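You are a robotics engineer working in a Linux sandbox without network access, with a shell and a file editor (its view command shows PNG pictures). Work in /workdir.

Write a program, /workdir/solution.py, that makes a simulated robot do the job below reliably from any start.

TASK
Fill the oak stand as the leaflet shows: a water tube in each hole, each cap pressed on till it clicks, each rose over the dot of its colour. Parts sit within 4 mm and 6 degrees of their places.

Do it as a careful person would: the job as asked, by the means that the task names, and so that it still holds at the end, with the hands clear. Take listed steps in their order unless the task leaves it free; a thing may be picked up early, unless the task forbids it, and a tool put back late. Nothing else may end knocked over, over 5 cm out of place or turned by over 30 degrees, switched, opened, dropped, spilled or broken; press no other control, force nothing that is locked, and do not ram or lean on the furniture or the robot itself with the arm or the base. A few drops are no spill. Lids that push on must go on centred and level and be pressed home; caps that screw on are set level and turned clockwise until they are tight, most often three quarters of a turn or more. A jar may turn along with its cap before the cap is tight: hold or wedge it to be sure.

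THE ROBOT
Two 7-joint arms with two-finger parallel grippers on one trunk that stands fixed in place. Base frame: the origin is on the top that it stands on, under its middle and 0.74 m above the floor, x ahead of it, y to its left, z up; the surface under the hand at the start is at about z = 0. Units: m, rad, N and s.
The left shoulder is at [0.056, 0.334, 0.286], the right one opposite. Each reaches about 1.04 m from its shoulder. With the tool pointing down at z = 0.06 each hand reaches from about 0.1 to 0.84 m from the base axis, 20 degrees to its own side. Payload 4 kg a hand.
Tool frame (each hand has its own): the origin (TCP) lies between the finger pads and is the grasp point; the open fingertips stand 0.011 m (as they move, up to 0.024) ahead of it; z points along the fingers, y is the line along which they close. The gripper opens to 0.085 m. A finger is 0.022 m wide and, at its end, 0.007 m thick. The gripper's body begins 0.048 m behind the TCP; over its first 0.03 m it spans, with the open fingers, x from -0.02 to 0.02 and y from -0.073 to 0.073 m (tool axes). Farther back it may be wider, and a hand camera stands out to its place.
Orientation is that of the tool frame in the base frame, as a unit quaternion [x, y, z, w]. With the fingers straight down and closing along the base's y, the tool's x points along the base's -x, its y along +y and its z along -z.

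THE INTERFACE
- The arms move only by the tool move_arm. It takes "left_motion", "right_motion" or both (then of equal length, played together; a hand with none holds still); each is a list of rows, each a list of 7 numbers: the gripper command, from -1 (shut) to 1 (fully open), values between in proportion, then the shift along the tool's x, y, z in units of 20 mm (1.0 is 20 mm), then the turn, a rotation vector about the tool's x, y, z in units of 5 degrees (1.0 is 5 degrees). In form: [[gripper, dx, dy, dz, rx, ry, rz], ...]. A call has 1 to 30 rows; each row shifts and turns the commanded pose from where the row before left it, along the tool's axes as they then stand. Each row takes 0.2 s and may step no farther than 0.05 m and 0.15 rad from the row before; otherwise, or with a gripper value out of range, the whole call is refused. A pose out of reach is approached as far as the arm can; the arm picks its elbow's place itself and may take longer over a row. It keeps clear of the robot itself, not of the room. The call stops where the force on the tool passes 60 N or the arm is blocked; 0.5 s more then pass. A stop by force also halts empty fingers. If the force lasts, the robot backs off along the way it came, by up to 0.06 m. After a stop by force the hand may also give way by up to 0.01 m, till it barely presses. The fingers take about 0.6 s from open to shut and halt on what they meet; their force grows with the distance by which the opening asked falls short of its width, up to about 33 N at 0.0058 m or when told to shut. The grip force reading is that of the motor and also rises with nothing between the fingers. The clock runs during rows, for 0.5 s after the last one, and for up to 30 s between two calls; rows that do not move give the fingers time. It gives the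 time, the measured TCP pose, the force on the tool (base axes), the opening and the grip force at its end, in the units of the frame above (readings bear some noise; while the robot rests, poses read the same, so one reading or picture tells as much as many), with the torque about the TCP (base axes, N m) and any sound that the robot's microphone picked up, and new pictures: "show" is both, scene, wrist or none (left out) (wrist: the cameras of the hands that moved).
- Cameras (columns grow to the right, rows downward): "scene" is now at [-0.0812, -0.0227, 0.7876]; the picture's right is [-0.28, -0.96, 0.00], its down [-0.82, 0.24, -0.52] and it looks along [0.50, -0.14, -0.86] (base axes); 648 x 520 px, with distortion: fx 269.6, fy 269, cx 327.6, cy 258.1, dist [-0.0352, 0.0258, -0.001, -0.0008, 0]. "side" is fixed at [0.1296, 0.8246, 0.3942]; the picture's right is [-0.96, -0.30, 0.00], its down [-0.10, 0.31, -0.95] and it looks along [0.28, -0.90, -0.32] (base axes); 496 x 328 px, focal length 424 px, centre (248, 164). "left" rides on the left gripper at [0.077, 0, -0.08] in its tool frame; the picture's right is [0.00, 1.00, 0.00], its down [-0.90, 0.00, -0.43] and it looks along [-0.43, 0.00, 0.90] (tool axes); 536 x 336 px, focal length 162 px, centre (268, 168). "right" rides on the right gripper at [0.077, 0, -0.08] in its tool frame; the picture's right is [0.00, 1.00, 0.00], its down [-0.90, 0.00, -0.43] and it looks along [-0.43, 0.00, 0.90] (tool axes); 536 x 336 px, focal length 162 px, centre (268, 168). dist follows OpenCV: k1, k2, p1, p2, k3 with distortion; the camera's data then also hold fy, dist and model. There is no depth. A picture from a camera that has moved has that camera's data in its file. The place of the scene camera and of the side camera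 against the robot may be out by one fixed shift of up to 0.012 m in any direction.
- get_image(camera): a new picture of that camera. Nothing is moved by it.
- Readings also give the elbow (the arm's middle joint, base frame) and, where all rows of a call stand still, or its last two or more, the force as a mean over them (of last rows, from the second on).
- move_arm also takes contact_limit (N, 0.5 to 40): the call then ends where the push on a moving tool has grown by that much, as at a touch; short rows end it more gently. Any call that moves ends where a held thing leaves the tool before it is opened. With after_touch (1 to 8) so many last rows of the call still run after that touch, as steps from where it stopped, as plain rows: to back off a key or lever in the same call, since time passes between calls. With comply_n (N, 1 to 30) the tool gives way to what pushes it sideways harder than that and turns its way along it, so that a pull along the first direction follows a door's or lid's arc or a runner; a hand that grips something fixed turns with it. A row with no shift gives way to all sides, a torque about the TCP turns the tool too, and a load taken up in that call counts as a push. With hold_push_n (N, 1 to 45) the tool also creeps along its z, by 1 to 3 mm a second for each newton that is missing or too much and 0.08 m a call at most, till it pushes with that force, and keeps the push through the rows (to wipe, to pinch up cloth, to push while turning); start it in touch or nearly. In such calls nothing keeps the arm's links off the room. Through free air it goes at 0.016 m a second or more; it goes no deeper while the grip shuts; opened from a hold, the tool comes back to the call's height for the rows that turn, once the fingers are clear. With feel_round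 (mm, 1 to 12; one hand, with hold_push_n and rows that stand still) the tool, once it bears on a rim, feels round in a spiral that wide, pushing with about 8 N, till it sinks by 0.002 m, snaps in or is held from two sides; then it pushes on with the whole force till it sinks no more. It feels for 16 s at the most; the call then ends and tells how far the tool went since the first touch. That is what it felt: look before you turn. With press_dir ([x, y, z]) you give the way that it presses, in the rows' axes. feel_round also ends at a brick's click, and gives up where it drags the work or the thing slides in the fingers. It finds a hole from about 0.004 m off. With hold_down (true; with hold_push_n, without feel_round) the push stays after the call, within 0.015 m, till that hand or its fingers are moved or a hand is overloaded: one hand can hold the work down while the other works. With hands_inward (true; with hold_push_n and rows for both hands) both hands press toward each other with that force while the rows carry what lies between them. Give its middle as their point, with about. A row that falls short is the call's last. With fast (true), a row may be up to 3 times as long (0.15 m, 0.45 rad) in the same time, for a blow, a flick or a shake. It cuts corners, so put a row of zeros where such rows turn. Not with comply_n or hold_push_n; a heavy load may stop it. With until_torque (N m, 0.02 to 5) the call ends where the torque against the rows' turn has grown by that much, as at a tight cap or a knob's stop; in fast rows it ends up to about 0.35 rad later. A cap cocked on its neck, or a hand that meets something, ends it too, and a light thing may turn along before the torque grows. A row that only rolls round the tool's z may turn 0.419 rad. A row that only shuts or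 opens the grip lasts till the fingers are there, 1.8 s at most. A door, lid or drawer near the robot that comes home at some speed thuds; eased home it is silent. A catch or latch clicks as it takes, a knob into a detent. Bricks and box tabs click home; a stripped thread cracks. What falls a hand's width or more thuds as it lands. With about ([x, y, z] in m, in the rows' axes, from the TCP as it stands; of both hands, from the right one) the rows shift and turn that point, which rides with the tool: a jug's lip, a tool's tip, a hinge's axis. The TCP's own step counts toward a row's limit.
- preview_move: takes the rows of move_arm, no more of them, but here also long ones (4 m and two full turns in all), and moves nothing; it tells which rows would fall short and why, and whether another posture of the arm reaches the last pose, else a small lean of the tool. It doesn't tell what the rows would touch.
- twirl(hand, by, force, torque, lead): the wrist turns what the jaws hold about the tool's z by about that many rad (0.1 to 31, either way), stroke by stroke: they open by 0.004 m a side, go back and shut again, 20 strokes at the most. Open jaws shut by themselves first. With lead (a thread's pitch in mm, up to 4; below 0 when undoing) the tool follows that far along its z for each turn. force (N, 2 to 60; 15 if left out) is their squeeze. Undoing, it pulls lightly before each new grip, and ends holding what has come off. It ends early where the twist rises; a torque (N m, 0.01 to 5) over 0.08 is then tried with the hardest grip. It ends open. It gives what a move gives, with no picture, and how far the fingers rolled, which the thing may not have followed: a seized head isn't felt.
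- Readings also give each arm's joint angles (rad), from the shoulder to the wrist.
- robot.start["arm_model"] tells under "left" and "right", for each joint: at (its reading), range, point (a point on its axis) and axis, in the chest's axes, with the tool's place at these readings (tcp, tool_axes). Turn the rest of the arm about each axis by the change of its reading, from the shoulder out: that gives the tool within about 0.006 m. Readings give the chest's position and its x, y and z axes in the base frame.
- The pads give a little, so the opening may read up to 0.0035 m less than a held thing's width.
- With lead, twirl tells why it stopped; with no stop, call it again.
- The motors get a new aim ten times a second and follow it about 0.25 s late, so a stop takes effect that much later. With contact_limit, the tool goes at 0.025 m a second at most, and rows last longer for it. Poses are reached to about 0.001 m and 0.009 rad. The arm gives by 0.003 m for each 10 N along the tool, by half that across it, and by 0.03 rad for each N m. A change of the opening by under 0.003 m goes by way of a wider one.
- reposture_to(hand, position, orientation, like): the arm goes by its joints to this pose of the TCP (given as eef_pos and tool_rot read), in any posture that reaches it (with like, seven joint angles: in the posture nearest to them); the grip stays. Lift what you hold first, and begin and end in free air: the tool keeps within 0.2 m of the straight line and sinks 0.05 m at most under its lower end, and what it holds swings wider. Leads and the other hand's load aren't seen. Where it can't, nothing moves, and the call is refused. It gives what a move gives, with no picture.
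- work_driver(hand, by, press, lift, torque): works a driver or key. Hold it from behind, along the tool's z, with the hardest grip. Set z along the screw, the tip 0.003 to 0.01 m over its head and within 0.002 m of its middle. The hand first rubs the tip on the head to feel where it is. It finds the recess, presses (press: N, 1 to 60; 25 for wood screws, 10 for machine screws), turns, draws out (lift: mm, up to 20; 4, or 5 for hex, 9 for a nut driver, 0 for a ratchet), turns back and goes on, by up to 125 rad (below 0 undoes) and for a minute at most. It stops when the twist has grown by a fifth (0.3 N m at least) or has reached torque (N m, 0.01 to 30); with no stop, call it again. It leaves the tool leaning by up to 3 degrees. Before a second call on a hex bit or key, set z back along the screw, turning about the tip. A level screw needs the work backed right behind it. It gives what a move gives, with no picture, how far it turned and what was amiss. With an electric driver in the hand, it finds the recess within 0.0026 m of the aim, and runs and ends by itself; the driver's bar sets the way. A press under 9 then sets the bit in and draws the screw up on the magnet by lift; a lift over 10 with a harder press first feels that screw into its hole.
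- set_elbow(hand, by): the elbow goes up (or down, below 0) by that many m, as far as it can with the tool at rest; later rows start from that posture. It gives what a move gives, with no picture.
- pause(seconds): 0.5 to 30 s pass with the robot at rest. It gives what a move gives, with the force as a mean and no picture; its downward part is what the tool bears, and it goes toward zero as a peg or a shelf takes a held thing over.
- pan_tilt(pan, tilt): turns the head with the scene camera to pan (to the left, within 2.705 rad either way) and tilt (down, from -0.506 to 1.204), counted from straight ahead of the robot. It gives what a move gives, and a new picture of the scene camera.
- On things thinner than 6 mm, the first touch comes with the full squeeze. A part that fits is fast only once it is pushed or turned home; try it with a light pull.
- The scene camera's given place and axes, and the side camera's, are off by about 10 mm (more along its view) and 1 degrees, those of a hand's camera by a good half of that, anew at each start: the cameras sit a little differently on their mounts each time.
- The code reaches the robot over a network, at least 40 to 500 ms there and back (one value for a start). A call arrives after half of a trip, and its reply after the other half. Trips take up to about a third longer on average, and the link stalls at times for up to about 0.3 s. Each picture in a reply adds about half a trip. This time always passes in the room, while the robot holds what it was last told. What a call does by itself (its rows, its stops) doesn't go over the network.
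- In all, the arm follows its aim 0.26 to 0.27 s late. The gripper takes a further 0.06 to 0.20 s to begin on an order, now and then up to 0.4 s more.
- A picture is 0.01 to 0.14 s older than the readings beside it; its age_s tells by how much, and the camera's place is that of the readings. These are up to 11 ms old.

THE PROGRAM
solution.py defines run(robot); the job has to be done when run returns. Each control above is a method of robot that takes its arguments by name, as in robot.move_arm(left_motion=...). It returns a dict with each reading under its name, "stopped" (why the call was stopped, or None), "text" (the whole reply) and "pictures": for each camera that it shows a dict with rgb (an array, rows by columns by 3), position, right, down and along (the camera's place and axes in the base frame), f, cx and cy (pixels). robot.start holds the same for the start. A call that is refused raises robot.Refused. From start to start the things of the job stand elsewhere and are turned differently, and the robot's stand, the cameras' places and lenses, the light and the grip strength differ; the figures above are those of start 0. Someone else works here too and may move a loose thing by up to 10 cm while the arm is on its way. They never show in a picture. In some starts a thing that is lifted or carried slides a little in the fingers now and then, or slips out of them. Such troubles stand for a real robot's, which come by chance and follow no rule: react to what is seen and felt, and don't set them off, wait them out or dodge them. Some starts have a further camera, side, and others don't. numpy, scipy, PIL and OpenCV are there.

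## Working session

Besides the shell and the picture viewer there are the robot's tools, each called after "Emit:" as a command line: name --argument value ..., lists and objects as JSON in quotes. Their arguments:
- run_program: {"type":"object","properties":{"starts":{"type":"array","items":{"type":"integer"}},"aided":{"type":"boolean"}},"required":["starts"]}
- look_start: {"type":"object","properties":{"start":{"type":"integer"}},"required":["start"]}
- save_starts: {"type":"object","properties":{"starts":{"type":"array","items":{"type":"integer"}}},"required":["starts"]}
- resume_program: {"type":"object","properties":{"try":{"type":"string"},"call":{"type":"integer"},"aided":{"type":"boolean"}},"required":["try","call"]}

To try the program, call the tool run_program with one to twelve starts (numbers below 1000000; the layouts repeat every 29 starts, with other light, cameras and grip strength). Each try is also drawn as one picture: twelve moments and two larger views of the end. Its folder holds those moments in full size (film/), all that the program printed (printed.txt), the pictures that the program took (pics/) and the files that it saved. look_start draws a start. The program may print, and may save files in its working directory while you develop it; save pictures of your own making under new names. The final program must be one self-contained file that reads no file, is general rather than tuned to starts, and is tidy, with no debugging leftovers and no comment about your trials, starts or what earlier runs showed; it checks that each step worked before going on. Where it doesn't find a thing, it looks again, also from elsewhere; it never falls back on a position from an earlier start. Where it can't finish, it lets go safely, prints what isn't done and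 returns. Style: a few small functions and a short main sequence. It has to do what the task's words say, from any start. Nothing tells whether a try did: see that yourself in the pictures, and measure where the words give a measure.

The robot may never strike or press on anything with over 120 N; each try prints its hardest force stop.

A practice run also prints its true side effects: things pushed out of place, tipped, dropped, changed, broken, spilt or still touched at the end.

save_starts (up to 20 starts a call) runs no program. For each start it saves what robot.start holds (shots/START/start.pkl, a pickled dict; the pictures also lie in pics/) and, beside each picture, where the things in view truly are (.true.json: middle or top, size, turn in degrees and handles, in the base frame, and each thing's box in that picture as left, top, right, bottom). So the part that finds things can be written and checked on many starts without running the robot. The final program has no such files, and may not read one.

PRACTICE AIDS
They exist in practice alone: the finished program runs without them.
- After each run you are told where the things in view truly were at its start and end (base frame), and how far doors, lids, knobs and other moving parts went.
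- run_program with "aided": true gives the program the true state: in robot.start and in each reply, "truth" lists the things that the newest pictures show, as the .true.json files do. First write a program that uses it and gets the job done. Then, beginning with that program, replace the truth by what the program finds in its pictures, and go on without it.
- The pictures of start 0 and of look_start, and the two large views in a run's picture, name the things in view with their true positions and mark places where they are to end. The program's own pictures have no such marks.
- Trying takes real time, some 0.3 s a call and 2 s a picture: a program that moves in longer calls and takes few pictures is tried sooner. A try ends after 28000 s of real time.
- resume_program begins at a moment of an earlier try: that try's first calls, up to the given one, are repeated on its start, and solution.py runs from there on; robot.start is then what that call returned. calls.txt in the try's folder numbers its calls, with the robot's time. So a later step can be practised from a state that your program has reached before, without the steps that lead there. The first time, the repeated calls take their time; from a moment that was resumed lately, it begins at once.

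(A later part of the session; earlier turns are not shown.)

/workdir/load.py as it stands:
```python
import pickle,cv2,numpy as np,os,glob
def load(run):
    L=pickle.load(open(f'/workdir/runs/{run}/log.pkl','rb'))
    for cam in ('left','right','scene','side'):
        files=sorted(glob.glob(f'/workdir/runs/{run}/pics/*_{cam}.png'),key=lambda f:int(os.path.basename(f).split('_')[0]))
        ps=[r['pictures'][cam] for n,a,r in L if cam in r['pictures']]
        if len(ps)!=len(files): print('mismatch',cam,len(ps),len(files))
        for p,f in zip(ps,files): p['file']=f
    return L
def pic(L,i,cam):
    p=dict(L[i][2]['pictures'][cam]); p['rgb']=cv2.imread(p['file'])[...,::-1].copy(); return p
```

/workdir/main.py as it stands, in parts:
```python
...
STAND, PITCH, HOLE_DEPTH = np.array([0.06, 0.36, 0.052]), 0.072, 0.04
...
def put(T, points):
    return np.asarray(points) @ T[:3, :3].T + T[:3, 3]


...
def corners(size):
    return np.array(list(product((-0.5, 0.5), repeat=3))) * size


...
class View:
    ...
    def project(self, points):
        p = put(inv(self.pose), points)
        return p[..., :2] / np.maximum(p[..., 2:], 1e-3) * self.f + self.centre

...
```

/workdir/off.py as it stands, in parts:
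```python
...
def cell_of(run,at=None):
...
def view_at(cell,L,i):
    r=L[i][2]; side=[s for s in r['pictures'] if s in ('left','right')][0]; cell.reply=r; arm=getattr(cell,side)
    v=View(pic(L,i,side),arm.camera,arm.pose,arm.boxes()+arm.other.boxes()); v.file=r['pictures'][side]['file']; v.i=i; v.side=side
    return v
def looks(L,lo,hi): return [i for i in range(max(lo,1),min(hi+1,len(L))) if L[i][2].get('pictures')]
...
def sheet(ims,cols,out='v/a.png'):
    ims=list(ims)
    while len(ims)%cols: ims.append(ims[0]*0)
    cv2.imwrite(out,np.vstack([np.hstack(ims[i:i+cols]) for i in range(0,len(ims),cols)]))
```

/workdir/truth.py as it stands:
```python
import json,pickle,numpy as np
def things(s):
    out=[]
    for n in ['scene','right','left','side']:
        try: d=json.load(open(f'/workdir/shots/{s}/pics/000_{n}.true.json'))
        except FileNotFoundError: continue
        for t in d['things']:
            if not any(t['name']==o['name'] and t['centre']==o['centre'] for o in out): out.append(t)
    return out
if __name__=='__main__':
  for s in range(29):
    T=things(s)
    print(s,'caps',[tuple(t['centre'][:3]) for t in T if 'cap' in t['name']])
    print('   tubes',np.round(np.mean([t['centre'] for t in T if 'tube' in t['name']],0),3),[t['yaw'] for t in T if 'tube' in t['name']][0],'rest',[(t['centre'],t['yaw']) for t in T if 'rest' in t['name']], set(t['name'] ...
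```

```bash
cd /workdir && sed -n 800,1200p main.py
```

```text
    for arm, roll, tilt in grips(cell, kind, part, hole)[:20]:
        arm.other.park()
        hand = grip_pose(kind, part, roll, tilt)
        overs = [pose(shift) @ hand @ pose(Y * aside) for aside in (0.035, -0.035, 0)]
        near = pose(Z * 0.035) @ hand
        overs = [over for over in overs if arm.clearance(between(over, near, 0.02), kind.opening).min() > 0]
        if arm.visit(overs, 0.005, [near, hand]):
            return arm, roll, tilt
    raise Setback(f'the {kind.name} cannot be reached')


def close_on(arm, kind, hole):
    """Grips hard, but a rose's head only in one stroke to a little under its width, which goes with its colour."""
    cell = arm.cell
    if kind is not ROSE:
        arm.set_opening(0)
        cell.strength = arm.read('grip_force') if holding(arm, kind) else cell.strength
        return
    white, purple = norm(cell.dots[hole]) < 0.5, cell.dots[hole][2] > 0.3
    width = 0.0401 if white else 0.034 if purple else 0.0378
    for less in (0, 0.0015, 0.003):
        arm.set_opening(kind.opening)
        arm.set_opening(width - less - 0.0058 * ROSE_SQUEEZE / cell.strength)
        if arm.read('grip_force') > ROSE_SQUEEZE / 2:
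            break


def holding(arm, kind):
    least = 0.015 if kind is ROSE else 2 * kind.bulk[0][0] - 0.005
    return arm.read('opening') > least and arm.read('grip_force') > 1.5


def pick(cell, kind, part, hole):
    """Takes up the part; gives the arm and the part's pose in its hand."""
    if kind is TUBE and part[2, 2] < 0.7:
        part = open_end_up(cell, part)
    arm, roll, tilt = approach(cell, kind, part, hole)
    views = [arm.look()]
    seen = look_again(kind, part, views)
    if angle(seen[:3, 2], part[:3, 2]) < 45:
        arm.opening = kind.opening
        arm.go(pose(Z * 0.035) @ grip_pose(kind, seen, roll, tilt))
        views.append(arm.look())
        seen = look_again(kind, seen, views)
    if kind is CAP and not is_upright(seen, views[-1]):
        turn_cap(cell, seen, hole)
        raise Setback('the cap had to be turned')
    return arm, lift(arm, kind, hole, seen, grip_pose(kind, seen, roll, tilt))


def lift(arm, kind, hole, part, hand):
    """Goes down to the grip, closes and lifts; gives the part's pose in the hand."""
    arm.go(pose(Z * 0.03) @ hand)
    if not arm.shift(Z * (hand[2, 3] - arm.pose[2, 3]), 0.005, contact_limit=4):
        blocked = arm.pose[2, 3] - hand[2, 3] > 0.005
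        arm.shift(Z * (0.05 if blocked else 0.002))
        if blocked:
            raise Setback(f'the fingers met something beside the {kind.name}')
    close_on(arm, kind, hole)
    hold = inv(arm.pose) @ part
    hold[1, 3] -= put(hold, Z * kind.grip)[1]
    if not holding(arm, kind):
        arm.set_opening(kind.opening)
    arm.load, arm.taken_at = [(kind, hold)], arm.pose
    arm.shift(Z * 0.06, 0.012)
    if not holding(arm, kind):
        raise Setback(f'the {kind.name} did not come up')
    return hold


def turn_cap(cell, cap, hole):
    """Takes a cap that lies on its side or upside down to a free spot and tips it over, a quarter turn at a time."""
    arm, hold = pick(cell, ASKEW_CAP, cap, hole)
    tilt = np.degrees(np.arcsin(arm.pose[2, 0]))
    spots = ground(0.012, 0.03).reshape(-1, 3)
    spots = sorted(spots[box_distance(cell.boxes()[1:], spots) > 0.055], key=lambda spot: norm(spot - [0.35, 0, 0]))
    lows = np.array([hand_pose(spot, yaw, tilt - np.copysign(90, tilt)) @ pose(-middle(CAP, hold))
                     for spot, yaw in product(spots[:12], range(0, 360, 30))])
    if not arm.visit(pose(Z * 0.04) @ lows[arm.clearance(pose(Z * 0.012) @ lows, alone=True) > 0.006]):
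        raise Setback('there is no room to turn the cap')
    tipped = set_down(arm) @ hold
    if cap[2, 2] > 0.7:
        centre = middle(CAP, tipped) * [1, 1, 0] + 0.012 * Z
        turn_cap(cell, axis_pose(centre, -tipped[:3, 2] * [1, 1, 0]) @ pose(-Z * CAP.grip), hole)


def set_down(arm):
    """Lowers the load until it touches, lets go and rises; gives the tool's pose at letting go."""
    arm.shift(-Z * 0.06, 0.005, contact_limit=3)
    arm.set_opening(arm.load[0][0].opening)
    arm.load, at = [], arm.pose
    arm.shift(Z * 0.06)
    return at


# ---------------------------------------------------------------- setting in

def load_spheres(kind, hold):
    radius, z = np.transpose(kind.bulk)
    stations = np.linspace(radius[0], z[-1] - min(radius[-1], z[-1] / 2), 9)
    return np.column_stack([put(hold, stations[:, None] * Z), np.interp(stations, z, radius)])


def watch(arm, point, sides, elevation=25, leeway=75):
    """Brings the hand's camera to see the point from about one of these sides; False if there is no such place."""
    boxes, options = arm.cell.boxes(), []
    for side, distance in product(range(0, 360, 15), (0.16, 0.19, 0.23, 0.27)):
        eye = point + distance * (heading(side) * np.cos(np.radians(elevation)) + Z * np.sin(np.radians(elevation)))
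        off = abs(wrap(np.subtract(sides, side))).min()
        cost = off / 20 + distance * 15 + max(-arm.sign * heading(side)[1], 0) * 3
        if off < leeway and not hidden(boxes, eye, point + 0.02 * unit(eye - point)):
            for tilt, roll in product((30, 45, 60), (-np.pi / 2, np.pi / 2)):
                goal = hand_pose(eye, side, tilt) @ pose(turn=Z * roll) @ pose(-arm.camera.mount[:3, 3])
                options.append((cost + tilt / 60 + max(0.06 - arm.comfort([goal])[0], 0) * 30, goal))
    return arm.visit([goal for _, goal in sorted(options, key=lambda option: option[0])], 0.015)


def carry(arm, kind, hole, hold):
    """Brings the part over its hole."""
    paths = (arm.route(over, [seated]) for _, over, seated in places(arm, kind, hole, hold)[:12])
    path = next((path for path in paths if path), None)
    if not (path and arm.follow(path) and holding(arm, kind)):
        raise Setback(f'the {kind.name} did not get to the stand')


def mouth_of(cell, kind, hole, views):
    """The middle of the opening that takes the part, with z along the way in."""
    if kind is not CAP:
        return cell.seat(kind, hole) @ pose(Z * (kind.entry - kind.seat))
    tube, shares = seated_pose(cell, TUBE, hole, views)
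    return (tube if shares.min() > 0.5 else cell.seat(TUBE, hole)) @ pose(Z * kind.entry)


def seated_pose(cell, kind, hole, views):
    """The pose of a part that is at its seat, and how well each view bears it out."""
    seat = cell.seat(kind, hole)
    if kind is TUBE:
        return measure(TUBE, seat, views, (0.001, 0.001, 0.002, 0.04, 0.04, 0), 0.02, (0.043, 1))
    if kind is CAP:
        return fit(lathe(CAP.profile), seat, views, (0.003, 0.003, 0.002, 0, 0, 0), (0.002, 1), reaches=(6, 4, 2, 2))
    stem, shares = fit(lathe([(0.0027, 0.06), (0.0027, 0.13)]), seat @ pose(Z * 0.02), views,
                       (0.001, 0.001, 0, 0.05, 0.05, 0), (0.067, 0.088), reaches=(12, 8, 5, 3, 2, 2))
    return stem @ pose(-Z * 0.02), shares


def observers(arm, kind, hold, turn):
    """The hands whose cameras see the carried part; the other hand comes to look from its side."""
    foot = put(arm.pose, hold[:3, 3])
    own = bearing((arm.pose @ arm.camera.mount)[:3, 3] - foot) + turn
    point = foot + Z * (0.025 if kind is ROSE else -0.01)
    return [arm] + [arm.other] * watch(arm.other, point, (own - kind.apart, own + kind.apart))


def line_up(arm, kind, hole, hold, eyes, least):
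    """Measures the part in the hand and moves it over its opening; gives the hold and, if that worked, the opening."""
    slack = (0.004, 0.002, 0.004, 0.15, 0.2, 0) if kind is ROSE else (0.004, 0.0005, 0.004, 0.02, 0.2, 0)
    for _ in range(4):
        views = [eye.look() for eye in eyes]
        part, shares = measure(kind, arm.pose @ aligned_to_fingers(hold), views, slack, kind.grip, (-1, 0.095))
        if not holding(arm, kind):
            raise Setback(f'the {kind.name} slipped out')
        if shares.min() < least:
            break
        hold, mouth = inv(arm.pose) @ part, mouth_of(arm.cell, kind, hole, views)
        goal = aligned(part, mouth @ pose(Z * HOVER))
        if norm(goal[:3, 3] - part[:3, 3]) < 0.008 and angle(goal[:3, 2], part[:3, 2]) < 4:
            return hold, mouth
        if arm.clearance([goal @ inv(hold)], alone=True)[0] < 0 or not arm.go(goal @ inv(hold)):
            break
    return hold, None


def aligned_to_fingers(hold):
    """The hold rolled about the part's axis so that its y is along the fingers' line of closing."""
    return hold @ pose(turn=Z * np.radians(bearing(hold[1, :3]) - 90))


def push_in(arm, kind, hold, mouth):
    """Lowers the part into its opening, feeling round if it bears on the rim; True if it went in, a cap with a click."""
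    above, down = aligned(arm.pose @ hold, mouth @ pose(Z * 0.006)), -mouth[:3, 2]
    arm.go(above @ inv(hold), 0.012)
    arm.settle(hold[:3, 3], above[:3, 3])

    def left_to_go():
        return put(inv(mouth) @ arm.pose, hold[:3, 3])[2] + kind.entry - kind.seat

    def is_in():
        return 'snap' in arm.cell.reply['text'] if kind is CAP else left_to_go() < 0.008

    arm.shift(down * (left_to_go() + kind.beyond), 0.005, contact_limit=kind.push)
    if not is_in() and kind is not ROSE and holding(arm, kind):
        arm.follow([arm.pose] * 2, hold_push_n=12, feel_round=3, press_dir=(down @ arm.pose[:3, :3]).tolist())
    return is_in()


def set_in(arm, kind, hole, hold):
    """Sets the carried part in, lets go and checks that it stays."""
    cell = arm.cell
    for turn, least in ((0, 0.5), (30, 0.45), (-30, 0.4), (15, 0.3), (-15, 0.2)):
        eyes = observers(arm, kind, hold, turn)
        hold, mouth = line_up(arm, kind, hole, hold, eyes, least)
        if mouth is not None:
            if push_in(arm, kind, hold, mouth) and (kind is not ROSE or is_seated(cell, kind, hole, eyes)):
                break
            arm.shift(Z * (mouth[2, 3] + HOVER - put(arm.pose, hold[:3, 3])[2]), 0.01)
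    else:
        raise Setback(f'the {kind.name} did not go in')
    release(arm, kind, hole, hold)
    if kind is ROSE:
        straighten(arm, hole, hold, eyes)
    arm.shift(Z * 0.05)
    if not is_seated(cell, kind, hole, eyes):
        raise Setback(f'the {kind.name} did not stay in place')


def release(arm, kind, hole, hold):
    """Stands the part upright in the middle of its hole and opens the fingers."""
    seat = arm.cell.seat(kind, hole)
    upright = aligned(arm.pose @ hold, pose(Z * (put(arm.pose, hold[:3, 3])[2] - seat[2, 3])) @ seat)
    arm.go(upright @ inv(hold), 0.004)
    arm.settle(put(hold, Z * kind.grip), put(upright, Z * kind.grip))
    arm.set_opening(kind.opening + LEEWAY)
    arm.load = []


def straighten(arm, hole, hold, eyes):
    """Takes a rose that has sunk to one side between the open fingers and stands it up again."""
    for _ in range(3):
        rose, shares = seated_pose(arm.cell, ROSE, hole, [eye.look() for eye in eyes])
        if shares.min() < 0.5 or norm(middle(ROSE, rose) - middle(ROSE, arm.cell.seat(ROSE, hole))) < 0.0033:
            break
        rose = aligned(arm.pose @ hold, rose)
        arm.go(rose @ inv(hold), 0.004)
        close_on(arm, ROSE, hole)
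        hold = inv(arm.pose) @ rose
        arm.shift(Z * 0.002)
        release(arm, ROSE, hole, hold)


def is_seated(cell, kind, hole, eyes):
    part, shares = seated_pose(cell, kind, hole, [eye.look() for eye in eyes])
    return shares.max() > 0.62 and abs(part[2, 3] - cell.seat(kind, hole)[2, 3]) < 0.004


def inspect(cell, kind, hole):
    """Looks from two sides whether the part is in its place after all; a cap that is there is pressed home."""
    seat = cell.seat(kind, hole)
    for arm in cell.arms:
        arm.other.park()
        if watch(arm, middle(kind, seat), [arm.sign * 35]) and is_seated(cell, kind, hole, [arm]):
            return kind is not CAP or press(arm, put(seat, Z * CAP.bulk[-1][1]))
    return False


def press(arm, point):
    """Presses on the point from above with the shut fingers; True if they met it."""
    arm.opening = 0.
    if not arm.visit([hand_pose(point + Z * (fingertip(0) + 0.015), yaw) for yaw in range(0, 360, 30)], 0.005):
        return False
    met = not arm.shift(-Z * 0.022, 0.003, contact_limit=8)
    arm.shift(Z * 0.05)
    arm.set_opening(0.085)
    return met


# ---------------------------------------------------------------- the job

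def next_part(cell, kind, hole, attempt):
    """Takes a loose part for this hole off the list, another one at each attempt."""
    fitting = [k for k, (other, _, colour) in enumerate(cell.loose)
               if other is kind and (colour is None or norm(cell.dots - colour, axis=1).argmin() == hole)]
    if not fitting:
        raise Setback(f'no {kind.name} was seen')
    return cell.loose.pop(fitting[attempt % len(fitting)])[1]


def let_go(arm):
    """Sets down what the hand may still hold where it was taken from, and opens the hand."""
    if arm.load and holding(arm, arm.load[0][0]):
        arm.visit([pose(Z * 0.06) @ arm.taken_at], 0)
        set_down(arm)
    arm.opening, arm.load = 0.085, []


def fill(cell, kind, hole):
    """Does one step at one hole, looking round anew after each setback; False if it cannot be done."""
    for attempt in range(8):
        carried = False
        try:
            arm, hold = pick(cell, kind, next_part(cell, kind, hole, attempt), hole)
            carried = True
            carry(arm, kind, hole, hold)
            set_in(arm, kind, hole, hold)
            return True
        except Setback as setback:
            print(f'hole {hole + 1}: {setback}')
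        finally:
            for arm in cell.arms:
                let_go(arm)
        if carried and inspect(cell, kind, hole):
            return True
        take_stock(cell, overviews(cell, 0.04 * (-1) ** attempt))
    return False


def work(cell):
    for step, kind in enumerate(STEPS):
        if kind is CAP and min(cell.filled) == step:
            take_stock(cell, overviews(cell))
        for hole in range(5):
            if cell.filled[hole] == step and fill(cell, kind, hole):
                cell.filled[hole] += 1


def run(robot):
    cell = Cell(robot)
    try:
        cell.left.park()
        get_bearings(cell)
        work(cell)
    except Setback as setback:
        print(setback)
    for arm in cell.arms:
        arm.park()
    for hole, count in enumerate(cell.filled):
        for kind in STEPS[count:]:
            print(f'not done: the {kind.name} of hole {hole + 1} from the left')
```

```bash
cd /workdir && cat dev.py mk.py s.sh o.sh offs.py drop.py ed.py; cat runs/031_start22/out.txt | cut -c1-220
```

```text
class Logged:
    def __init__(self, robot):
        self.robot, self.start, self.Refused, self.log = robot, robot.start, robot.Refused, []
        self.keep('start', {}, robot.start)
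    def keep(self, name, args, reply):
        r = dict(reply)
        r['pictures'] = {c: {k: v for k, v in p.items() if k != 'rgb'} for c, p in reply.get('pictures', {}).items()}
        self.log.append((name, args, r))
    def __getattr__(self, name):
        def call(**args):
            try: reply = getattr(self.robot, name)(**args)
            except self.Refused as e:
                say('REFUSED', name, str(e)[:200]); raise
            self.keep(name, args, reply)
            if name != 'preview_move':
                extra = [l[:260] for l in reply['text'].split('\n') if not l.startswith(('left_', 'right_', 'chest', 'head', 'time', 'pictures', 'left joints', 'right joints'))]
                if extra: say('    .', name, extra)
            return reply
        return call

def say(*t):
    print(len(LOG.log) - 1, *t, file=OUT, flush=True)
def mm(v): return np.round(np.asarray(v) * 1000, 1)
def ps(T): return f'{mm(T[:3,3])} lean {angle(T[:3,2],Z):.1f}@{bearing(T[:3,2]):.0f}'
def truth_near(kind, T):
    c = put(T, Z * kind.bulk[-1][1] / 2)
    for n, a, r in LOG.log[:-4:-1]:
        ts = [t for t in r.get('truth') or [] if {'tube': 'water', 'cap': 'cap', 'rose': 'single'}[kind.name] in t['name']]
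        if ts:
            t = min(ts, key=lambda t: norm(t['centre'] - c))
            return f"err {mm(c - t['centre'])} true tilt {t['tilt']}"
    return ''
def spy(name, after):
    f = globals()[name]
    def g(*a, **k):
        r = f(*a, **k); after(r, *a, **k); return r
    globals()[name] = g
spy('measure', lambda r, kind, guess, views, slack, pivot, *a: say('  measure', kind.name, ps(r[0]), 'moved', mm((inv(guess) @ r[0] @ pose(Z * pivot))[:3, 3] - Z * pivot), 'turned %.1f' % angle(guess[:3, 2], r[0][:3, 2]), r[1].round(2), truth_near(kind, r[0])))
MEAS = []
spy('measure', lambda r, kind, guess, views, slack, pivot, shown=(-1, 1): MEAS.append((kind.name, guess, [v.i for v in views], slack, pivot, shown, r)))
_look = Arm.look
def _look2(self):
    v = _look(self); v.i = len(LOG.log) - 1; return v
Arm.look = _look2
spy('fit', lambda r, *a, **k: say('CALIB', r[1].round(2), [(mm((inv(c.given) @ c.mount)[:3, 3]), np.degrees(turn_of(inv(c.given) @ c.mount)).round(2)) for c in k['cameras']]) if k.get('cameras') else None)
spy('seated_pose', lambda r, cell, kind, hole, views: say('  seated', kind.name, mm(put(r[0], Z * min(kind.bulk[-1][1], 0.095)) - put(cell.seat(kind, hole), Z * min(kind.bulk[-1][1], 0.095))), r[1].round(2), truth_near(kind, r[0])))
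spy('approach', lambda r, cell, kind, part, hole: say('PICK', kind.name, hole, r[0].side, r[1:], ps(part), 't=%.0f' % cell.reply['time']))
spy('pick', lambda r, *a: say('  picked', mm(r[0].read('opening')), r[0].read('grip_force')))
spy('carry', lambda r, arm, *a: say('  carried', mm(arm.pose[:3, 3]), 'cam', round(bearing(arm.pose[:3, 0])), mm(arm.read('opening')), arm.read('grip_force'), np.round(arm.read('joint angles'), 1)))
spy('watch', lambda r, arm, point, sides, *a: say('  watch', r, arm.side, round(bearing((arm.pose @ arm.camera.mount)[:3, 3] - point)), 'wanted', np.round(sides), 'dist', mm(norm((arm.pose @ arm.camera.mount)[:3, 3] - point)), 'tilt', round(angle(arm.pose[:3, 2], -Z)), np.round(arm.read('joint angles'), 1)))
spy('push_in', lambda r, arm, kind, hold, mouth: say('  push', r, 'foot', mm(put(arm.pose, hold[:3, 3]) - mouth[:3, 3]), 'F', arm.read('force')))
spy('is_seated', lambda r, cell, kind, hole, views: say('  is_seated', r, truth_near(kind, cell.seat(kind, hole))))
spy('take_stock', lambda r, cell, views: len(cell.dots) and say('STOCK', len(views), *[f'{k.name[0]}{np.rint(middle(k, p) * 1000).astype(int).tolist()}' + ('L' if p[2, 2] < 0.7 and k is not ROSE else '') + (f'{norm(cell.dots - c, axis=1).argmin()}/{norm(cell.dots - c, axis=1).min():.2f}' if c is not None else '') for k, p, c in cell.loose]))
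spy('get_bearings', lambda r, cell: say('STAND', ps(cell.stand), cell.dots.astype(float).round(2).tolist()))
spy('hollowness', lambda r, *a: say('  hollow %.2f' % r))
spy('look_again', lambda r, kind, part, views: say('  look_again', ps(r), truth_near(kind, r)) if r[2, 2] < 0.7 and kind is not ROSE else None)
spy('close_on', lambda r, arm, kind, hole: kind is ROSE and say('  closed', mm(arm.opening), mm(arm.read('opening')), arm.read('grip_force')))
spy('set_down', lambda r, arm: say('  set_down', mm(r[:3, 3])))
_init = Setback.__init__
class Enough(BaseException): pass
SETBACKS = []
def _setback(self, *a):
    say('SETBACK', *a); _init(self, *a); SETBACKS.append(a)
    if len(SETBACKS) > MAX_SETBACKS: raise Enough()
Setback.__init__ = _setback

KINDS = {k.name: k for k in STEPS}
STATES = {}
def snapshot(cell):
    STATES[len(LOG.log) - 1] = dict(stand=cell.stand, dots=cell.dots, furniture=list(cell.furniture), filled=list(cell.filled), strength=cell.strength,
        loose=[(k.name, p, c) for k, p, c in cell.loose],
        arms={a.side: dict({k: v for k, v in vars(a).items() if k not in ('cell', 'camera', 'load')}, camera=dict(vars(a.camera))) for a in cell.arms})
def restore(robot, st):
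    cell = Cell.__new__(Cell)
    cell.robot, cell.reply = robot, robot.start
    cell.stand, cell.dots, cell.furniture, cell.filled = st['stand'], st['dots'], st['furniture'], list(st['filled'])
    cell.loose = [(KINDS[k], p, c) for k, p, c in st['loose']]; cell.strength = st.get('strength', 36)
    for side, d in st['arms'].items():
        a = Arm.__new__(Arm); vars(a).update(d); a.cell, a.load = cell, []
        a.camera = Camera.__new__(Camera); vars(a.camera).update(d['camera']); setattr(cell, side, a)
    cell.arms = cell.left, cell.right
    return cell
_fill = fill
def fill(cell, kind, hole):
    snapshot(cell); say('STATE', cell.filled, 't=%.0f' % cell.reply['time'], 'cpu %.0f' % __import__('time').process_time())
    if STOP_AT and sum(cell.filled) >= STOP_AT: raise Enough()
    return _fill(cell, kind, hole)

_run = run
def run(robot):
    import pickle, base64
    global LOG, OUT
    np.set_printoptions(suppress=True, linewidth=200)
    OUT = open('out.txt', 'w')
    LOG = Logged(robot)
    try:
        if 'experiment' in globals():
            experiment(restore(LOG, pickle.loads(base64.b64decode(RESUME))) if RESUME else Cell(LOG))
        elif RESUME:
            cell = restore(LOG, pickle.loads(base64.b64decode(RESUME)))
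            work(cell)
            for arm in cell.arms: arm.park()
        else:
            _run(LOG)
    except Enough:
        print('stopped early')
    finally:
        pickle.dump(LOG.log, open('log.pkl', 'wb')); pickle.dump(STATES, open('states.pkl', 'wb')); pickle.dump(MEAS, open('meas.pkl', 'wb'))
import argparse,pickle,base64
p=argparse.ArgumentParser(); p.add_argument('--resume',nargs=2); p.add_argument('--max',type=int,default=3); p.add_argument('--stop',type=int,default=0); p.add_argument('--extra'); a=p.parse_args()
res=None
if a.resume: res=base64.b64encode(pickle.dumps(pickle.load(open(f'runs/{a.resume[0]}/states.pkl','rb'))[int(a.resume[1])])).decode()
s=open('main.py').read()+open('dev.py').read()+f'\nMAX_SETBACKS={a.max}\nSTOP_AT={a.stop}\nRESUME={res!r}\n'+(open(a.extra).read() if a.extra else '')
compile(s,'solution.py','exec'); open('solution.py','w').write(s)
#!/bin/bash
# summary: setbacks, touches, weak shares, big errors
python3 - "$@" <<'P'
import sys,re
for run in sys.argv[1:]:
    print('==',run)
    lines=open(f'/workdir/runs/{run}/out.txt').read().split('\n'); last=''
    for l in lines:
        show=False
        if 'PICK' in l: last=' '.join(l.split()[:7]); continue
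        if re.search('SETBACK|REFUSED|out of reach|thud|left the tool|push False|is_seated False|watch False|DROPPED|look_again|set_down|blocked|force stop|CALIB',l): show=True
        m=re.search(r'measure (\w+).*turned (\S+) \[([\d. ]+)\]( err \[([-\d. ]+)\])?',l)
        if m:
            sh=[float(x) for x in m.group(3).split()]; er=[abs(float(x)) for x in (m.group(5) or '0').split()]
            if min(sh)<0.5 or max(er)>(5 if m.group(1)=='rose' else 2) or float(m.group(2))>6: show=True
        m=re.search(r'is_seated True err \[([-\d. ]+)\] true tilt (\d+)',l)
        if m and (max(abs(float(x)) for x in m.group(1).split())>3.2 or int(m.group(2))>2): show=True
        m=re.search(r'hollow (\S+)',l)
        if m and float(m.group(1))>1.3: show=True
        m=re.search(r'picked (\S+) (\S+)',l)
        if m and 'rose' in last and float(m.group(2))>11.5: show=True
        if show:
            if last: print(last); last=''
            print(re.sub(r'move_arm \[.','',l)[:170])
    print([l for l in lines if 'STATE' in l][-1:])
P
#!/bin/bash
cut -c1-${W:-175} runs/$1/out.txt | sed -e 's/move_arm \["stopped in row \([0-9]*\) ([a-z]* hand): the force on the tool changed.*/touch \1/' -e "s/move_arm \['heard: snap'.*/snap/"

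_mouth = mouth_of
RND = np.random.default_rng(1)
def mouth_of(cell, kind, hole, views):
    off = 0.0028 * heading(RND.uniform(0, 360)); say('  offset', mm(off))
    return pose(off) @ _mouth(cell, kind, hole, views)

DROPS = {('tube', 1): 0.4, ('tube', 3): 0.7, ('cap', 0): 0.4, ('cap', 2): 0.6, ('cap', 3): 0.7, ('rose', 1): 0.3, ('rose', 3): 0.6}
_carry = carry
def carry(arm, kind, hole, hold):
    share = DROPS.pop((kind.name, hole), None)
    if share is None: return _carry(arm, kind, hole, hold)
    paths = (arm.route(over, [seated]) for _, over, seated in places(arm, kind, hole, hold)[:12])
    path = next((path for path in paths if path), None)
    k = max(int(len(path) * share), 1)
    arm.follow(path[:k]); arm.opening = 0.06; arm.follow(path[k:k + 2])
    say('DROPPED', mm(arm.pose[:3, 3]))
    raise Setback('dropped on purpose')
import re
class Ed:
    def __init__(self,f='main.py'): self.f=f; self.s=open(f).read()
    def rep(self,a,b):
        assert self.s.count(a)==1,(self.s.count(a),a)
        self.s=self.s.replace(a,b)
    def fn(self,name,new,indent=''):
        L=self.s.split('\n'); i=[k for k,l in enumerate(L) if l.startswith(indent+'def '+name+'(')]
        assert len(i)==1,(name,i); i=i[0]; j=i+1
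        while j<len(L) and (L[j]=='' or L[j].startswith(indent+' ')): j+=1
        while L[j-1]=='': j-=1
        self.s='\n'.join(L[:i]+new.rstrip('\n').split('\n')+L[j:])
        self.s=re.sub(r'\n{4,}','\n\n\n',self.s)
    def save(self): open(self.f,'w').write(self.s)
41   watch True right -45 wanted [-45] dist 158.2 tilt 30 [-1.   0.7 -0.8  2.1  0.3  0.9  0.8]
61   watch True left 45 wanted [45] dist 161.0 tilt 30 [ 1.   0.9  0.7  1.5 -1.1  1.3 -2.3]
62 CALIB [0.   0.   0.03 1.   0.98 1.   0.67 1.   1.   1.   1.   0.99 0.22 0.91 0.6  0.64 0.59 0.  ] [(array([ 5.5,  2.6, -1. ]), array([ 0.1 , -1.44, -0.33])), (array([-0.6, -2.3, -6.7]), array([ 0.03, -0.25,  0.4 ]))]
62 STOCK 6 t[383, 95, 45] t[388, 147, 45] t[333, 72, 45] t[338, 127, 45] t[345, 238, 8]L r[414, -379, 26]3/0.03 r[454, -596, 26]2/0.10 r[444, -523, 26]0/0.29 r[429, -448, 26]4/0.10 r[399, -301, 26]1/0.13 c[475, 92, 8] c[
62 STAND [ 265.4 -179.6   52. ] lean 0.0@0 [[-0.02, 0.02, 0.0], [0.48, 0.34, -0.81], [0.73, -0.04, -0.68], [0.81, -0.49, -0.32], [-0.04, -0.66, 0.7]]
62 STATE [0, 0, 0, 0, 0] t=110 cpu 27
67 PICK tube 0 right (315, 0) [382.5  95.    5. ] lean 0.0@0 t=137
68   measure tube [385.6  94.1   5. ] lean 0.0@0 moved [ 3.1 -0.9  0. ] turned 0.0 [1.] err [-0.4  0.1  0. ] true tilt 0
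70   measure tube [385.6  94.3   5.9] lean 0.0@0 moved [-0.1  0.2  0.9] turned 0.0 [1. 1.] err [-0.4  0.3  0.9] true tilt 0
74   picked 16.8 20.8
76   carried [267.2 -37.7 178.1] cam 180 16.8 20.6 [ 0.1  0.8 -1.4  2.   0.8  1.2  1.3]
78   watch True left 60 wanted [-279.  -79.] dist 160.8 tilt 30 [ 1.   0.6  0.8  2.4 -1.2  1.1  1.4]
80   measure tube [264.4 -37.2  97.7] lean 0.7@-144 moved [-2.5 -0.4  2.1] turned 0.9 [0.85 0.46] err [-3.  -0.4  3.7] true tilt 0
82   watch True left 90 wanted [-249.  -49.] dist 229.8 tilt 30 [ 1.1  0.8  1.4  2.4 -1.3  1.4 -2. ]
84   measure tube [265.5 -37.2  94.8] lean 0.8@-29 moved [ 0.1 -0.3 -0.6] turned 0.4 [0.85 0.4 ] err [-1.1 -0.4  0.8] true tilt 0
86   watch True left 45 wanted [-309. -109.] dist 160.0 tilt 30 [ 0.9  0.9  0.7  1.7 -1.1  1.3 -2.1]
88   measure tube [267.3 -39.1  92.7] lean 2.7@28 moved [ 4.1 -0.2 -3. ] turned 2.6 [0.59 0.52] err [ 1.9 -1.2 -1.4] true tilt 0
88   offset [-2.8 -0.2  0. ]
91   push True foot [  1.5  -1.2 -39.6] F [2.8, -1.0, 1.8]
97   measure tube [271.5 -36.2   2.4] lean 0.1@26 moved [ 5.1 -0.5 -9.6] turned 0.1 [1.   0.21] err [ 5.5 -0.1 -9.6] true tilt 0
97   seated tube [ 5.2 -0.5 -9.6] [1.   0.21] err [ 5.5 -0.1 -9.6] true tilt 0
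97   is_seated False err [0.4 0.4 0. ] true tilt 0
97 SETBACK the tube did not stay in place
102   watch True left 30 wanted [35] dist 159.6 tilt 30 [ 0.9  1.   0.7  1.5 -1.   1.4 -2. ]
103   measure tube [272.9 -33.6  13.5] lean 21.9@-150 moved [ 0.1 -1.7  0. ] turned 21.9 [0.92] err [-6.  -5.1 -1.4] true tilt 0
103   seated tube [-19.4 -12.9  -4.3] [0.92] err [-6.  -5.1 -1.4] true tilt 0
103   is_seated True err [0.4 0.4 0. ] true tilt 0
103 STATE [1, 0, 0, 0, 0] t=194 cpu 30
108 PICK tube 1 right (0, 0) [387.5 147.5   5. ] lean 0.0@0 t=209
109   measure tube [388.1 150.1   5. ] lean 0.0@0 moved [0.6 2.6 0. ] turned 0.0 [1.] err [-0.9  0.1  0. ] true tilt 0
111   measure tube [388.4 149.9   5. ] lean 0.0@0 moved [ 0.3 -0.2  0. ] turned 0.0 [1. 1.] err [-0.6 -0.1  0. ] true tilt 0
115   picked 16.6 20.8
117   carried [ 268.2 -107.7  177.4] cam 180 16.6 21.4 [-0.2  0.5 -1.4  2.1  0.6  1.   1.6]
119   watch True left 59 wanted [-280.  -80.] dist 162.5 tilt 45 [-0.1  0.8 -0.7  2.2 -0.9  0.4  0.9]
121   measure tube [ 266.8 -107.4   98.9] lean 1.7@-162 moved [-2.4 -0.4  3.4] turned 1.8 [0.88 0.46] err [-2.3 -0.8  2.9] true tilt 0
124   watch True left 105 wanted [-249.  -49.] dist 189.0 tilt 30 [ 0.7  0.4  0.1  2.5 -2.   0.4 -2.1]
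126   measure tube [ 268.2 -108.    96.5] lean 0.5@178 moved [ 0.4 -0.2  1.1] turned 0.6 [0.9  0.41] err [-0.2 -0.   0.5] true tilt 0
128   watch True left 45 wanted [-309. -109.] dist 158.3 tilt 30 [ 0.7  0.8  0.1  1.5 -0.7  1.  -2.5]
130   measure tube [ 272.  -107.5   92.2] lean 0.5@-126 moved [ 4.4 -0.4 -3.2] turned 0.7 [0.95 0.42] err [ 3.8  0.2 -3.8] true tilt 0
130   offset [ 2.7 -0.9  0. ]
133   push True foot [  0.6  -0.6 -38.9] F [0.3, 2.7, -1.0]
140   measure tube [ 269.8 -107.8    6.9] lean 0.6@-113 moved [ 3.8 -0.4 -5.1] turned 0.6 [1.   0.51] err [ 3.6 -0.2 -5.1] true tilt 0
140   seated tube [ 3.6 -1.  -5.1] [1.   0.51] err [ 3.6 -0.2 -5.1] true tilt 0
140   is_seated False err [-0.1  0.4  0. ] true tilt 0
140 SETBACK the tube did not stay in place
145   watch True left 30 wanted [35] dist 159.2 tilt 30 [ 0.7  1.   0.1  1.3 -0.6  1.2 -2.4]
146   measure tube [ 272.5 -105.6   13.5] lean 22.2@-150 moved [ 0.1 -1.8 -0. ] turned 22.2 [0.63] err [-6.5 -5.3 -1.5] true tilt 0
146   seated tube [-19.4 -13.3  -4.5] [0.63] err [-6.5 -5.3 -1.5] true tilt 0
146   is_seated True err [-0.1  0.4  0. ] true tilt 0
146 STATE [1, 1, 0, 0, 0] t=269 cpu 32
149 PICK tube 2 left (30, 0) [332.5  72.5   5. ] lean 0.0@0 t=279
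150   measure tube [331.1  72.    5. ] lean 0.0@0 moved [-1.4 -0.5  0. ] turned 0.0 [0.66] err [2.1 3.  0. ] true tilt 0
152   measure tube [325.1  67.4   7.2] lean 0.0@0 moved [-6.  -4.6  2.2] turned 0.0 [0.69 0.83] err [-3.9 -1.6  2.2] true tilt 0
156   picked 16.3 20.5
158   carried [ 263.7 -180.   179.2] cam 179 16.3 21.2 [ 0.7  0.8 -0.9  1.3  0.7  1.3  1.5]
160   watch True right -75 wanted [ 75. 275.] dist 188.3 tilt 45 [-0.4  0.7 -0.   2.  -0.7  1.1 -2. ]
162   measure tube [ 265.7 -175.7   94.8] lean 3.6@-63 moved [ 4.4  0.2 -1.9] turned 3.2 [0.37 0.78] err [-0.2  1.1 -0.3] true tilt 1
164   watch True right -59 wanted [106. 306.] dist 162.7 tilt 30 [-0.1  0.6 -0.   2.  -0.5  0.9 -2.1]
166   measure tube [ 264.6 -173.7   94.8] lean 4.3@-66 moved [ 3.4  1.3 -2. ] turned 3.9 [0.33 0.94] err [-1.2  2.5 -0.4] true tilt 1
168   watch True right -106 wanted [ 46. 246.] dist 229.0 tilt 60 [-0.9  0.7  0.1  2.3 -0.8  1.2 -1.6]
170   measure tube [ 266.4 -180.2   95.5] lean 0.8@68 moved [ 3.4  0.4 -1.1] turned 1.0 [0.39 0.99] err [-0.4 -0.7  0.5] true tilt 1
172   watch True right -60 wanted [ 91. 291.] dist 158.7 tilt 30 [-0.1  0.6 -0.   2.  -0.5  0.9 -2.1]
174   measure tube [ 266.3 -176.8   95.9] lean 0.7@-77 moved [ 3.2  2.1 -0.7] turned 0.4 [0.28 0.93] err [-0.6  1.7  0.9] true tilt 1
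176   watch True right -90 wanted [ 61. 261.] dist 232.0 tilt 30 [-0.4  0.5  0.2  2.2 -0.7  0.9 -2. ]
178   measure tube [ 267.  -174.7   94.3] lean 3.3@-78 moved [ 4.5  1.2 -2.4] turned 3.0 [0.3  0.95] err [ 0.4  2.  -0.8] true tilt 1
178   offset [1.7 2.2 0. ]
183   push True foot [ -1.2   0.8 -40.2] F [-0.8, -0.6, 0.4]
190   measure tube [ 264.4 -179.8   13.7] lean 0.9@66 moved [-0.8  0.1  1.7] turned 0.9 [0.54 0.84] err [-0.3  1.8  1.7] true tilt 0
190   seated tube [-0.5  0.9  1.7] [0.54 0.84] err [-0.3  1.8  1.7] true tilt 0
190   is_seated True err [0.4 1.4 0. ] true tilt 0
190 STATE [1, 1, 1, 0, 0] t=332 cpu 34
194 PICK tube 3 left (15, 0) [337.5 127.5   5. ] lean 0.0@0 t=342
195   measure tube [334.8 127.8   5. ] lean 0.0@0 moved [-2.7  0.3  0. ] turned 0.0 [0.71] err [2.8 2.8 0. ] true tilt 0
197   measure tube [334.7 127.5   2.1] lean 0.0@0 moved [-0.1 -0.2 -2.9] turned 0.0 [0.61 0.73] err [ 2.7  2.5 -2.9] true tilt 0
201   picked 16.1 20.2
203   carried [ 264.6 -252.7  177.9] cam 180 16.1 20.2 [ 0.9  1.  -0.9  1.   0.7  1.5  1.5]
205   watch True right -75 wanted [ 76. 276.] dist 192.6 tilt 30 [-0.8  0.5 -0.   2.3 -0.3  0.8  1.4]
207   measure tube [ 261.3 -249.1  100.2] lean 1.7@-47 moved [-3.2  1.6  3.2] turned 1.6 [0.49 0.92] err [ 0.1  2.  -0.8] true tilt 0
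209   watch True right -59 wanted [106. 306.] dist 158.3 tilt 30 [-0.7  0.6 -0.1  2.2 -0.2  0.8  1.3]
211   measure tube [ 261.  -249.7  100.8] lean 0.9@-46 moved [-4.1  1.8  3.9] turned 0.8 [0.46 0.92] err [-0.5  1.8 -0.2] true tilt 0
211   offset [ 2.7 -0.9  0. ]
214   measure tube [ 267.8 -252.6   97. ] lean 0.1@120 moved [-0.   0.3 -0. ] turned 0.3 [0.38 0.93] err [-0.2  2.5 -0. ] true tilt 1
217   watch True right -104 wanted [ 46. 246.] dist 191.1 tilt 30 [-0.3  0.6  0.7  2.3 -0.9  1.  -1.7]
219   measure tube [ 270.1 -252.    96.5] lean 1.1@-142 moved [ 1.3 -0.1 -0.6] turned 1.4 [0.42 0.94] err [ 1.5  2.5 -0.5] true tilt 1
219   offset [-1.1  2.6  0. ]
224   push True foot [  0.6  -1.  -37.5] F [2.8, 2.1, 2.9]
232   measure tube [ 265.4 -252.7   12.4] lean 2.2@66 moved [ 0.8 -0.4  0.4] turned 2.2 [0.5  0.92] err [0.  0.7 0.4] true tilt 0
232   seated tube [1.8 1.7 0.3] [0.5  0.92] err [0.  0.7 0.4] true tilt 0
232   is_seated True err [-1.1  0.4  0. ] true tilt 0
232 STATE [1, 1, 1, 1, 0] t=392 cpu 36
237   watch True left 73 wanted [  80. -100.] dist 163.0 tilt 45 [-0.2  0.9  0.2  1.8 -0.8  1.2 -1.9]
238   measure tube [325.1 205.9   8.5] lean 90.0@75 moved [-0.   9.1  5. ] turned 5.0 [0.15] err [  1.5  62.6 -36.5] true tilt 0
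238 SETBACK the tube is not where it was seen
259 STOCK 6 t[340, 190, 45] r[412, -381, 26]3/0.02 r[441, -523, 26]0/0.26 r[454, -596, 26]2/0.12 r[429, -448, 26]4/0.05 r[401, -298, 26]1/0.12 c[478, 100, 8] c[345, 277, 8] c[250, 170, 8] c[93, -58, 8] c[313, -118, 8]
261 PICK tube 4 right (0, 15) [340. 190.   5.] lean 0.0@0 t=461
262   measure tube [334.2 181.9   5. ] lean 0.0@0 moved [-5.8 -8.1  0. ] turned 0.0 [1.] err [ 0.2 -0.1  0. ] true tilt 0
264   measure tube [334.1 182.1   6. ] lean 0.0@0 moved [-0.2  0.2  1. ] turned 0.0 [1. 1.] err [0.1 0.1 1. ] true tilt 0
268   picked 16.9 20.3
270   carried [ 265.4 -322.5  176.1] cam 180 16.9 21.3 [-0.2  0.2 -0.3  2.2  0.   1.   3.1]
272   watch True left 89 wanted [-279.  -79.] dist 188.9 tilt 30 [ 1.   0.6 -0.3  2.   0.2  0.  -1.4]
274   measure tube [ 265.5 -322.3   94.2] lean 0.8@-161 moved [ 0.5 -0.4 -0.5] turned 0.9 [0.96 0.44] err [-0.  -0.5  0.2] true tilt 0
276   watch True left 105 wanted [-249.  -49.] dist 230.9 tilt 30 [ 1.5  0.5  0.1  2.1  0.  -0.  -1.7]
278   measure tube [ 267.8 -322.6   90.9] lean 1.0@177 moved [ 2.6 -0.3 -3.8] turned 1.2 [0.93 0.41] err [ 2.1 -0.5 -3.1] true tilt 0
281   watch True left 60 wanted [-309. -109.] dist 158.9 tilt 30 [ 0.4  1.4 -1.5  1.1  1.1  1.1  2.2]
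283   measure tube [ 263.7 -322.6   93.9] lean 1.3@0 moved [ 1.3 -0.3 -0.9] turned 1.2 [0.84 0.44] err [-0.4 -0.6 -0.1] true tilt 0
283   offset [-2.5  1.3  0. ]
285   push True foot [  1.2  -1.4 -38. ] F [2.2, -2.1, 0.3]
291   measure tube [ 269.3 -325.1    3. ] lean 0.7@93 moved [ 4.9 -1.2 -9. ] turned 0.7 [1.   0.47] err [ 4.3 -0.6 -9. ] true tilt 0
291   seated tube [ 4.9 -0.5 -9. ] [1.   0.47] err [ 4.3 -0.6 -9. ] true tilt 0
291   is_seated False err [-0.6  0.4  0. ] true tilt 0
291 SETBACK the tube did not stay in place
```

```bash
cd /workdir && cat off.py calls.py lean.py; ls runs/031_start22 runs/031_start22/pics | head -30; nproc; free -g
```

```text
from main import *
from load import *
from truth import things
import time,pickle
np.set_printoptions(precision=2,suppress=True,linewidth=190)
def mm(v): return np.round(np.asarray(v) * 1000, 1)
def ps(T): return f'{mm(T[:3,3])} lean {angle(T[:3,2],Z):.1f}@{bearing(T[:3,2]):.0f}'
KINDS={k.name:k for k in STEPS}
NAMES={'tube': 'water', 'cap': 'cap', 'rose': 'single'}
def truth_near(L,i,kind,T):
    c=put(T,Z*kind.bulk[-1][1]/2)
    for n,a,r in L[i:max(i-3,0):-1]:
        ts=[t for t in r.get('truth') or [] if NAMES[kind.name] in t['name']]
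        if ts:
            t=min(ts,key=lambda t:norm(t['centre']-c)); return f"err {mm(c-t['centre'])} true tilt {t['tilt']}"
def cell_of(run,at=None):
    S=pickle.load(open(f'/workdir/runs/{run}/states.pkl','rb')); st=S[max([k for k in S if k<=at] or [min(S)]) if at is not None else min(S)]
    cell=Cell.__new__(Cell)
    cell.stand, cell.dots, cell.furniture, cell.filled = st['stand'], st['dots'], st['furniture'], list(st['filled'])
    cell.loose = [(KINDS[k], p, c) for k, p, c in st['loose']]
    for side, d in st['arms'].items():
        a = Arm.__new__(Arm); vars(a).update(d); a.cell, a.load = cell, []
        a.camera = Camera.__new__(Camera); vars(a.camera).update(d['camera']); setattr(cell, side, a)
    cell.arms = cell.left, cell.right
    return cell
def view_at(cell,L,i):
    r=L[i][2]; side=[s for s in r['pictures'] if s in ('left','right')][0]; cell.reply=r; arm=getattr(cell,side)
    v=View(pic(L,i,side),arm.camera,arm.pose,arm.boxes()+arm.other.boxes()); v.file=r['pictures'][side]['file']; v.i=i; v.side=side
    return v
def looks(L,lo,hi): return [i for i in range(max(lo,1),min(hi+1,len(L))) if L[i][2].get('pictures')]
def draw(v,shapes,scale=4,half=60,centre=None):
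    im=cv2.resize(cv2.imread(v.file),None,fx=scale,fy=scale,interpolation=cv2.INTER_CUBIC)
    for pts,col in shapes:
        mix,_=outline(v,pts); P=mix@pts
        for p,s in zip(v.project(P),v.sees(P)): cv2.circle(im,tuple(np.rint((p+0.5)*scale).astype(int)),1,col if s else (255,0,0),-1)
    c=np.rint((v.project(shapes[0][0].mean(0) if centre is None else centre)+0.5)*scale).astype(int); h=half*scale
    im=cv2.copyMakeBorder(im,h,h,h,h,0); c=np.clip(c,0,[536*scale,336*scale])
    im=im[c[1]:c[1]+2*h,c[0]:c[0]+2*h].copy(); cv2.putText(im,f'{v.i} {v.side}',(3,14),0,0.5,(0,0,255),1); return im
def sheet(ims,cols,out='v/a.png'):
    ims=list(ims)
    while len(ims)%cols: ims.append(ims[0]*0)
    cv2.imwrite(out,np.vstack([np.hstack(ims[i:i+cols]) for i in range(0,len(ims),cols)]))
import sys,numpy as np
from load import load
from main import *
def show(run,lo=0,hi=99999):
    L=load(run)
    for i,(n,a,r) in enumerate(L):
        if not lo<=i<hi: continue
        if n=='preview_move':
            print(i,'preview',list(a)[0][0],len(list(a.values())[0]),r['text'].replace('\n',' | ')[:230]); continue
        if n!='move_arm': print(i,n,a); continue
        s='left' if 'left_motion' in a else 'right'
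        T=pose(r[s+'_eef_pos'],Rotation.from_quat(r[s+'_tool_rot']).as_rotvec())
        extra=[l[:120] for l in r['text'].split('\n') if not l.startswith(('left_','right_','chest','head','time','pictures','left joints','right joints'))]
        print(i,s[0],len(a[s+'_motion']),'t%.0f'%r['time'],np.round(T[:3,3]*1000,1),'yaw %.0f tilt %.0f'%(np.degrees(np.arctan2(-T[0,1],T[1,1])),np.degrees(np.arcsin(T[2,0]))),'q7 %.2f'%r[s+'_joint angles'][6],'op %.1f/%.1f'%(r[s+'_opening']*1000,r[s+'_grip_force']),'F',r[s+'_force'],[p['file'][-13:-4] for p in r['pictures'].values()] or '',extra or '')
if __name__=='__main__': show(sys.argv[1],*map(int,sys.argv[2:]))
from off import *
import sys
for run in sys.argv[1:]:
    L=pickle.load(open(f'runs/{run}/log.pkl','rb')); cell=cell_of(run)
    for hole in range(5):
        c=put(cell.seat(ROSE,hole),Z*0.095); last=None
        for i,(n,a,r) in enumerate(L):
            ts=[t for t in r.get('truth') or [] if 'single' in t['name'] and norm(t['centre']-c)<0.02]
            if ts:
                t=ts[0]; s=(mm(t['centre']-c).round().tolist(),t['tilt'])
                if s!=last: print(run,hole,i,'t=%.0f'%r.get('time',0),mm(t['centre']-c),t['tilt'],'open',mm(r.get('left_opening',0)),mm(r.get('right_opening',0)),{k:v for k,v in t.items() if k in('yaw','size')})
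                last=s
runs/031_start22:
calls.txt
film
film.png
log.pkl
meas.pkl
out.txt
pics
printed.txt
solution.py
states.pkl

runs/031_start22/pics:
000_left.json
000_left.png
000_right.json
000_right.png
000_scene.json
000_scene.png
000_side.json
000_side.png
009_left.json
009_left.png
013_left.json
013_left.png
017_left.json
017_left.png
023_right.json
023_right.png
027_right.json
2
               total        used        free      shared  buff/cache   available
Mem:               3           0           3           0           0           3
Swap:              0           0           0
```

```bash
cd /workdir && cat > t_cal.py <<'E'
from off import *
import sys
run=sys.argv[1]
L=load(run); cell=cell_of(run)
S=pickle.load(open(f'runs/{run}/states.pkl','rb'))
idx=looks(L,1,min(S))
ims=[]
for i in idx:
    v=view_at(cell,L,i)
    im=cv2.imread(v.file)
    pts=put(cell.stand,corners(STAND)-Z*STAND[2]/2)
    top=put(cell.stand,[[x*0.03,y*0.18,0] for x,y in((-1,-1),(-1,1),(1,1),(1,-1))])
    P=v.project(top)
    cv2.polylines(im,[np.rint(P*16).astype(np.int32)],True,(0,0,255),1,cv2.LINE_AA,4)
    cv2.putText(im,f'{i} {v.side}',(3,14),0,0.5,(0,0,255),1)
    ims.append(im)
print(idx)
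sheet(ims[:3]+ims[12:],3)
E
python3 t_cal.py 031_start22; grep -h CALIB runs/0[23]*/out.txt | cut -c1-130
```

```text
[7, 10, 13, 18, 21, 24, 27, 30, 33, 36, 39, 42, 47, 50, 53, 56, 59, 62]
67 CALIB [0.93 0.   0.99 0.   0.   1.   0.99 0.97 1.   0.99 1.   1.   0.91 1.   1.   0.96 0.99 0.41] [(array([ 3.7,  0.4, -0. ]), 
63 CALIB [0.83 0.   1.   0.   0.   1.   0.76 0.9  1.   1.   1.   1.   0.7  1.   0.99 0.82 0.82 0.84] [(array([ 0.4,  2.4, 14.4]), 
63 CALIB [0.   0.   1.   1.   1.   1.   0.91 1.   0.99 0.99 1.   1.   1.   1.   1.   1.   1.   0.63] [(array([ 1.6, -0.8,  4.7]), 
62 CALIB [0.   0.   0.95 1.   1.   1.   0.82 0.98 1.   1.   1.   1.   0.39 1.   0.99 0.99 1.   0.7 ] [(array([0.6, 2.2, 3.1]), arr
62 CALIB [0.   0.   0.03 1.   0.98 1.   0.67 1.   1.   1.   1.   0.99 0.22 0.91 0.6  0.64 0.59 0.  ] [(array([ 5.5,  2.6, -1. ]), 
62 CALIB [0.   0.   0.96 1.   0.92 1.   0.77 0.98 1.   1.   1.   1.   0.4  1.   0.94 1.   1.   0.7 ] [(array([0.7, 1.3, 3.2]), arr
```

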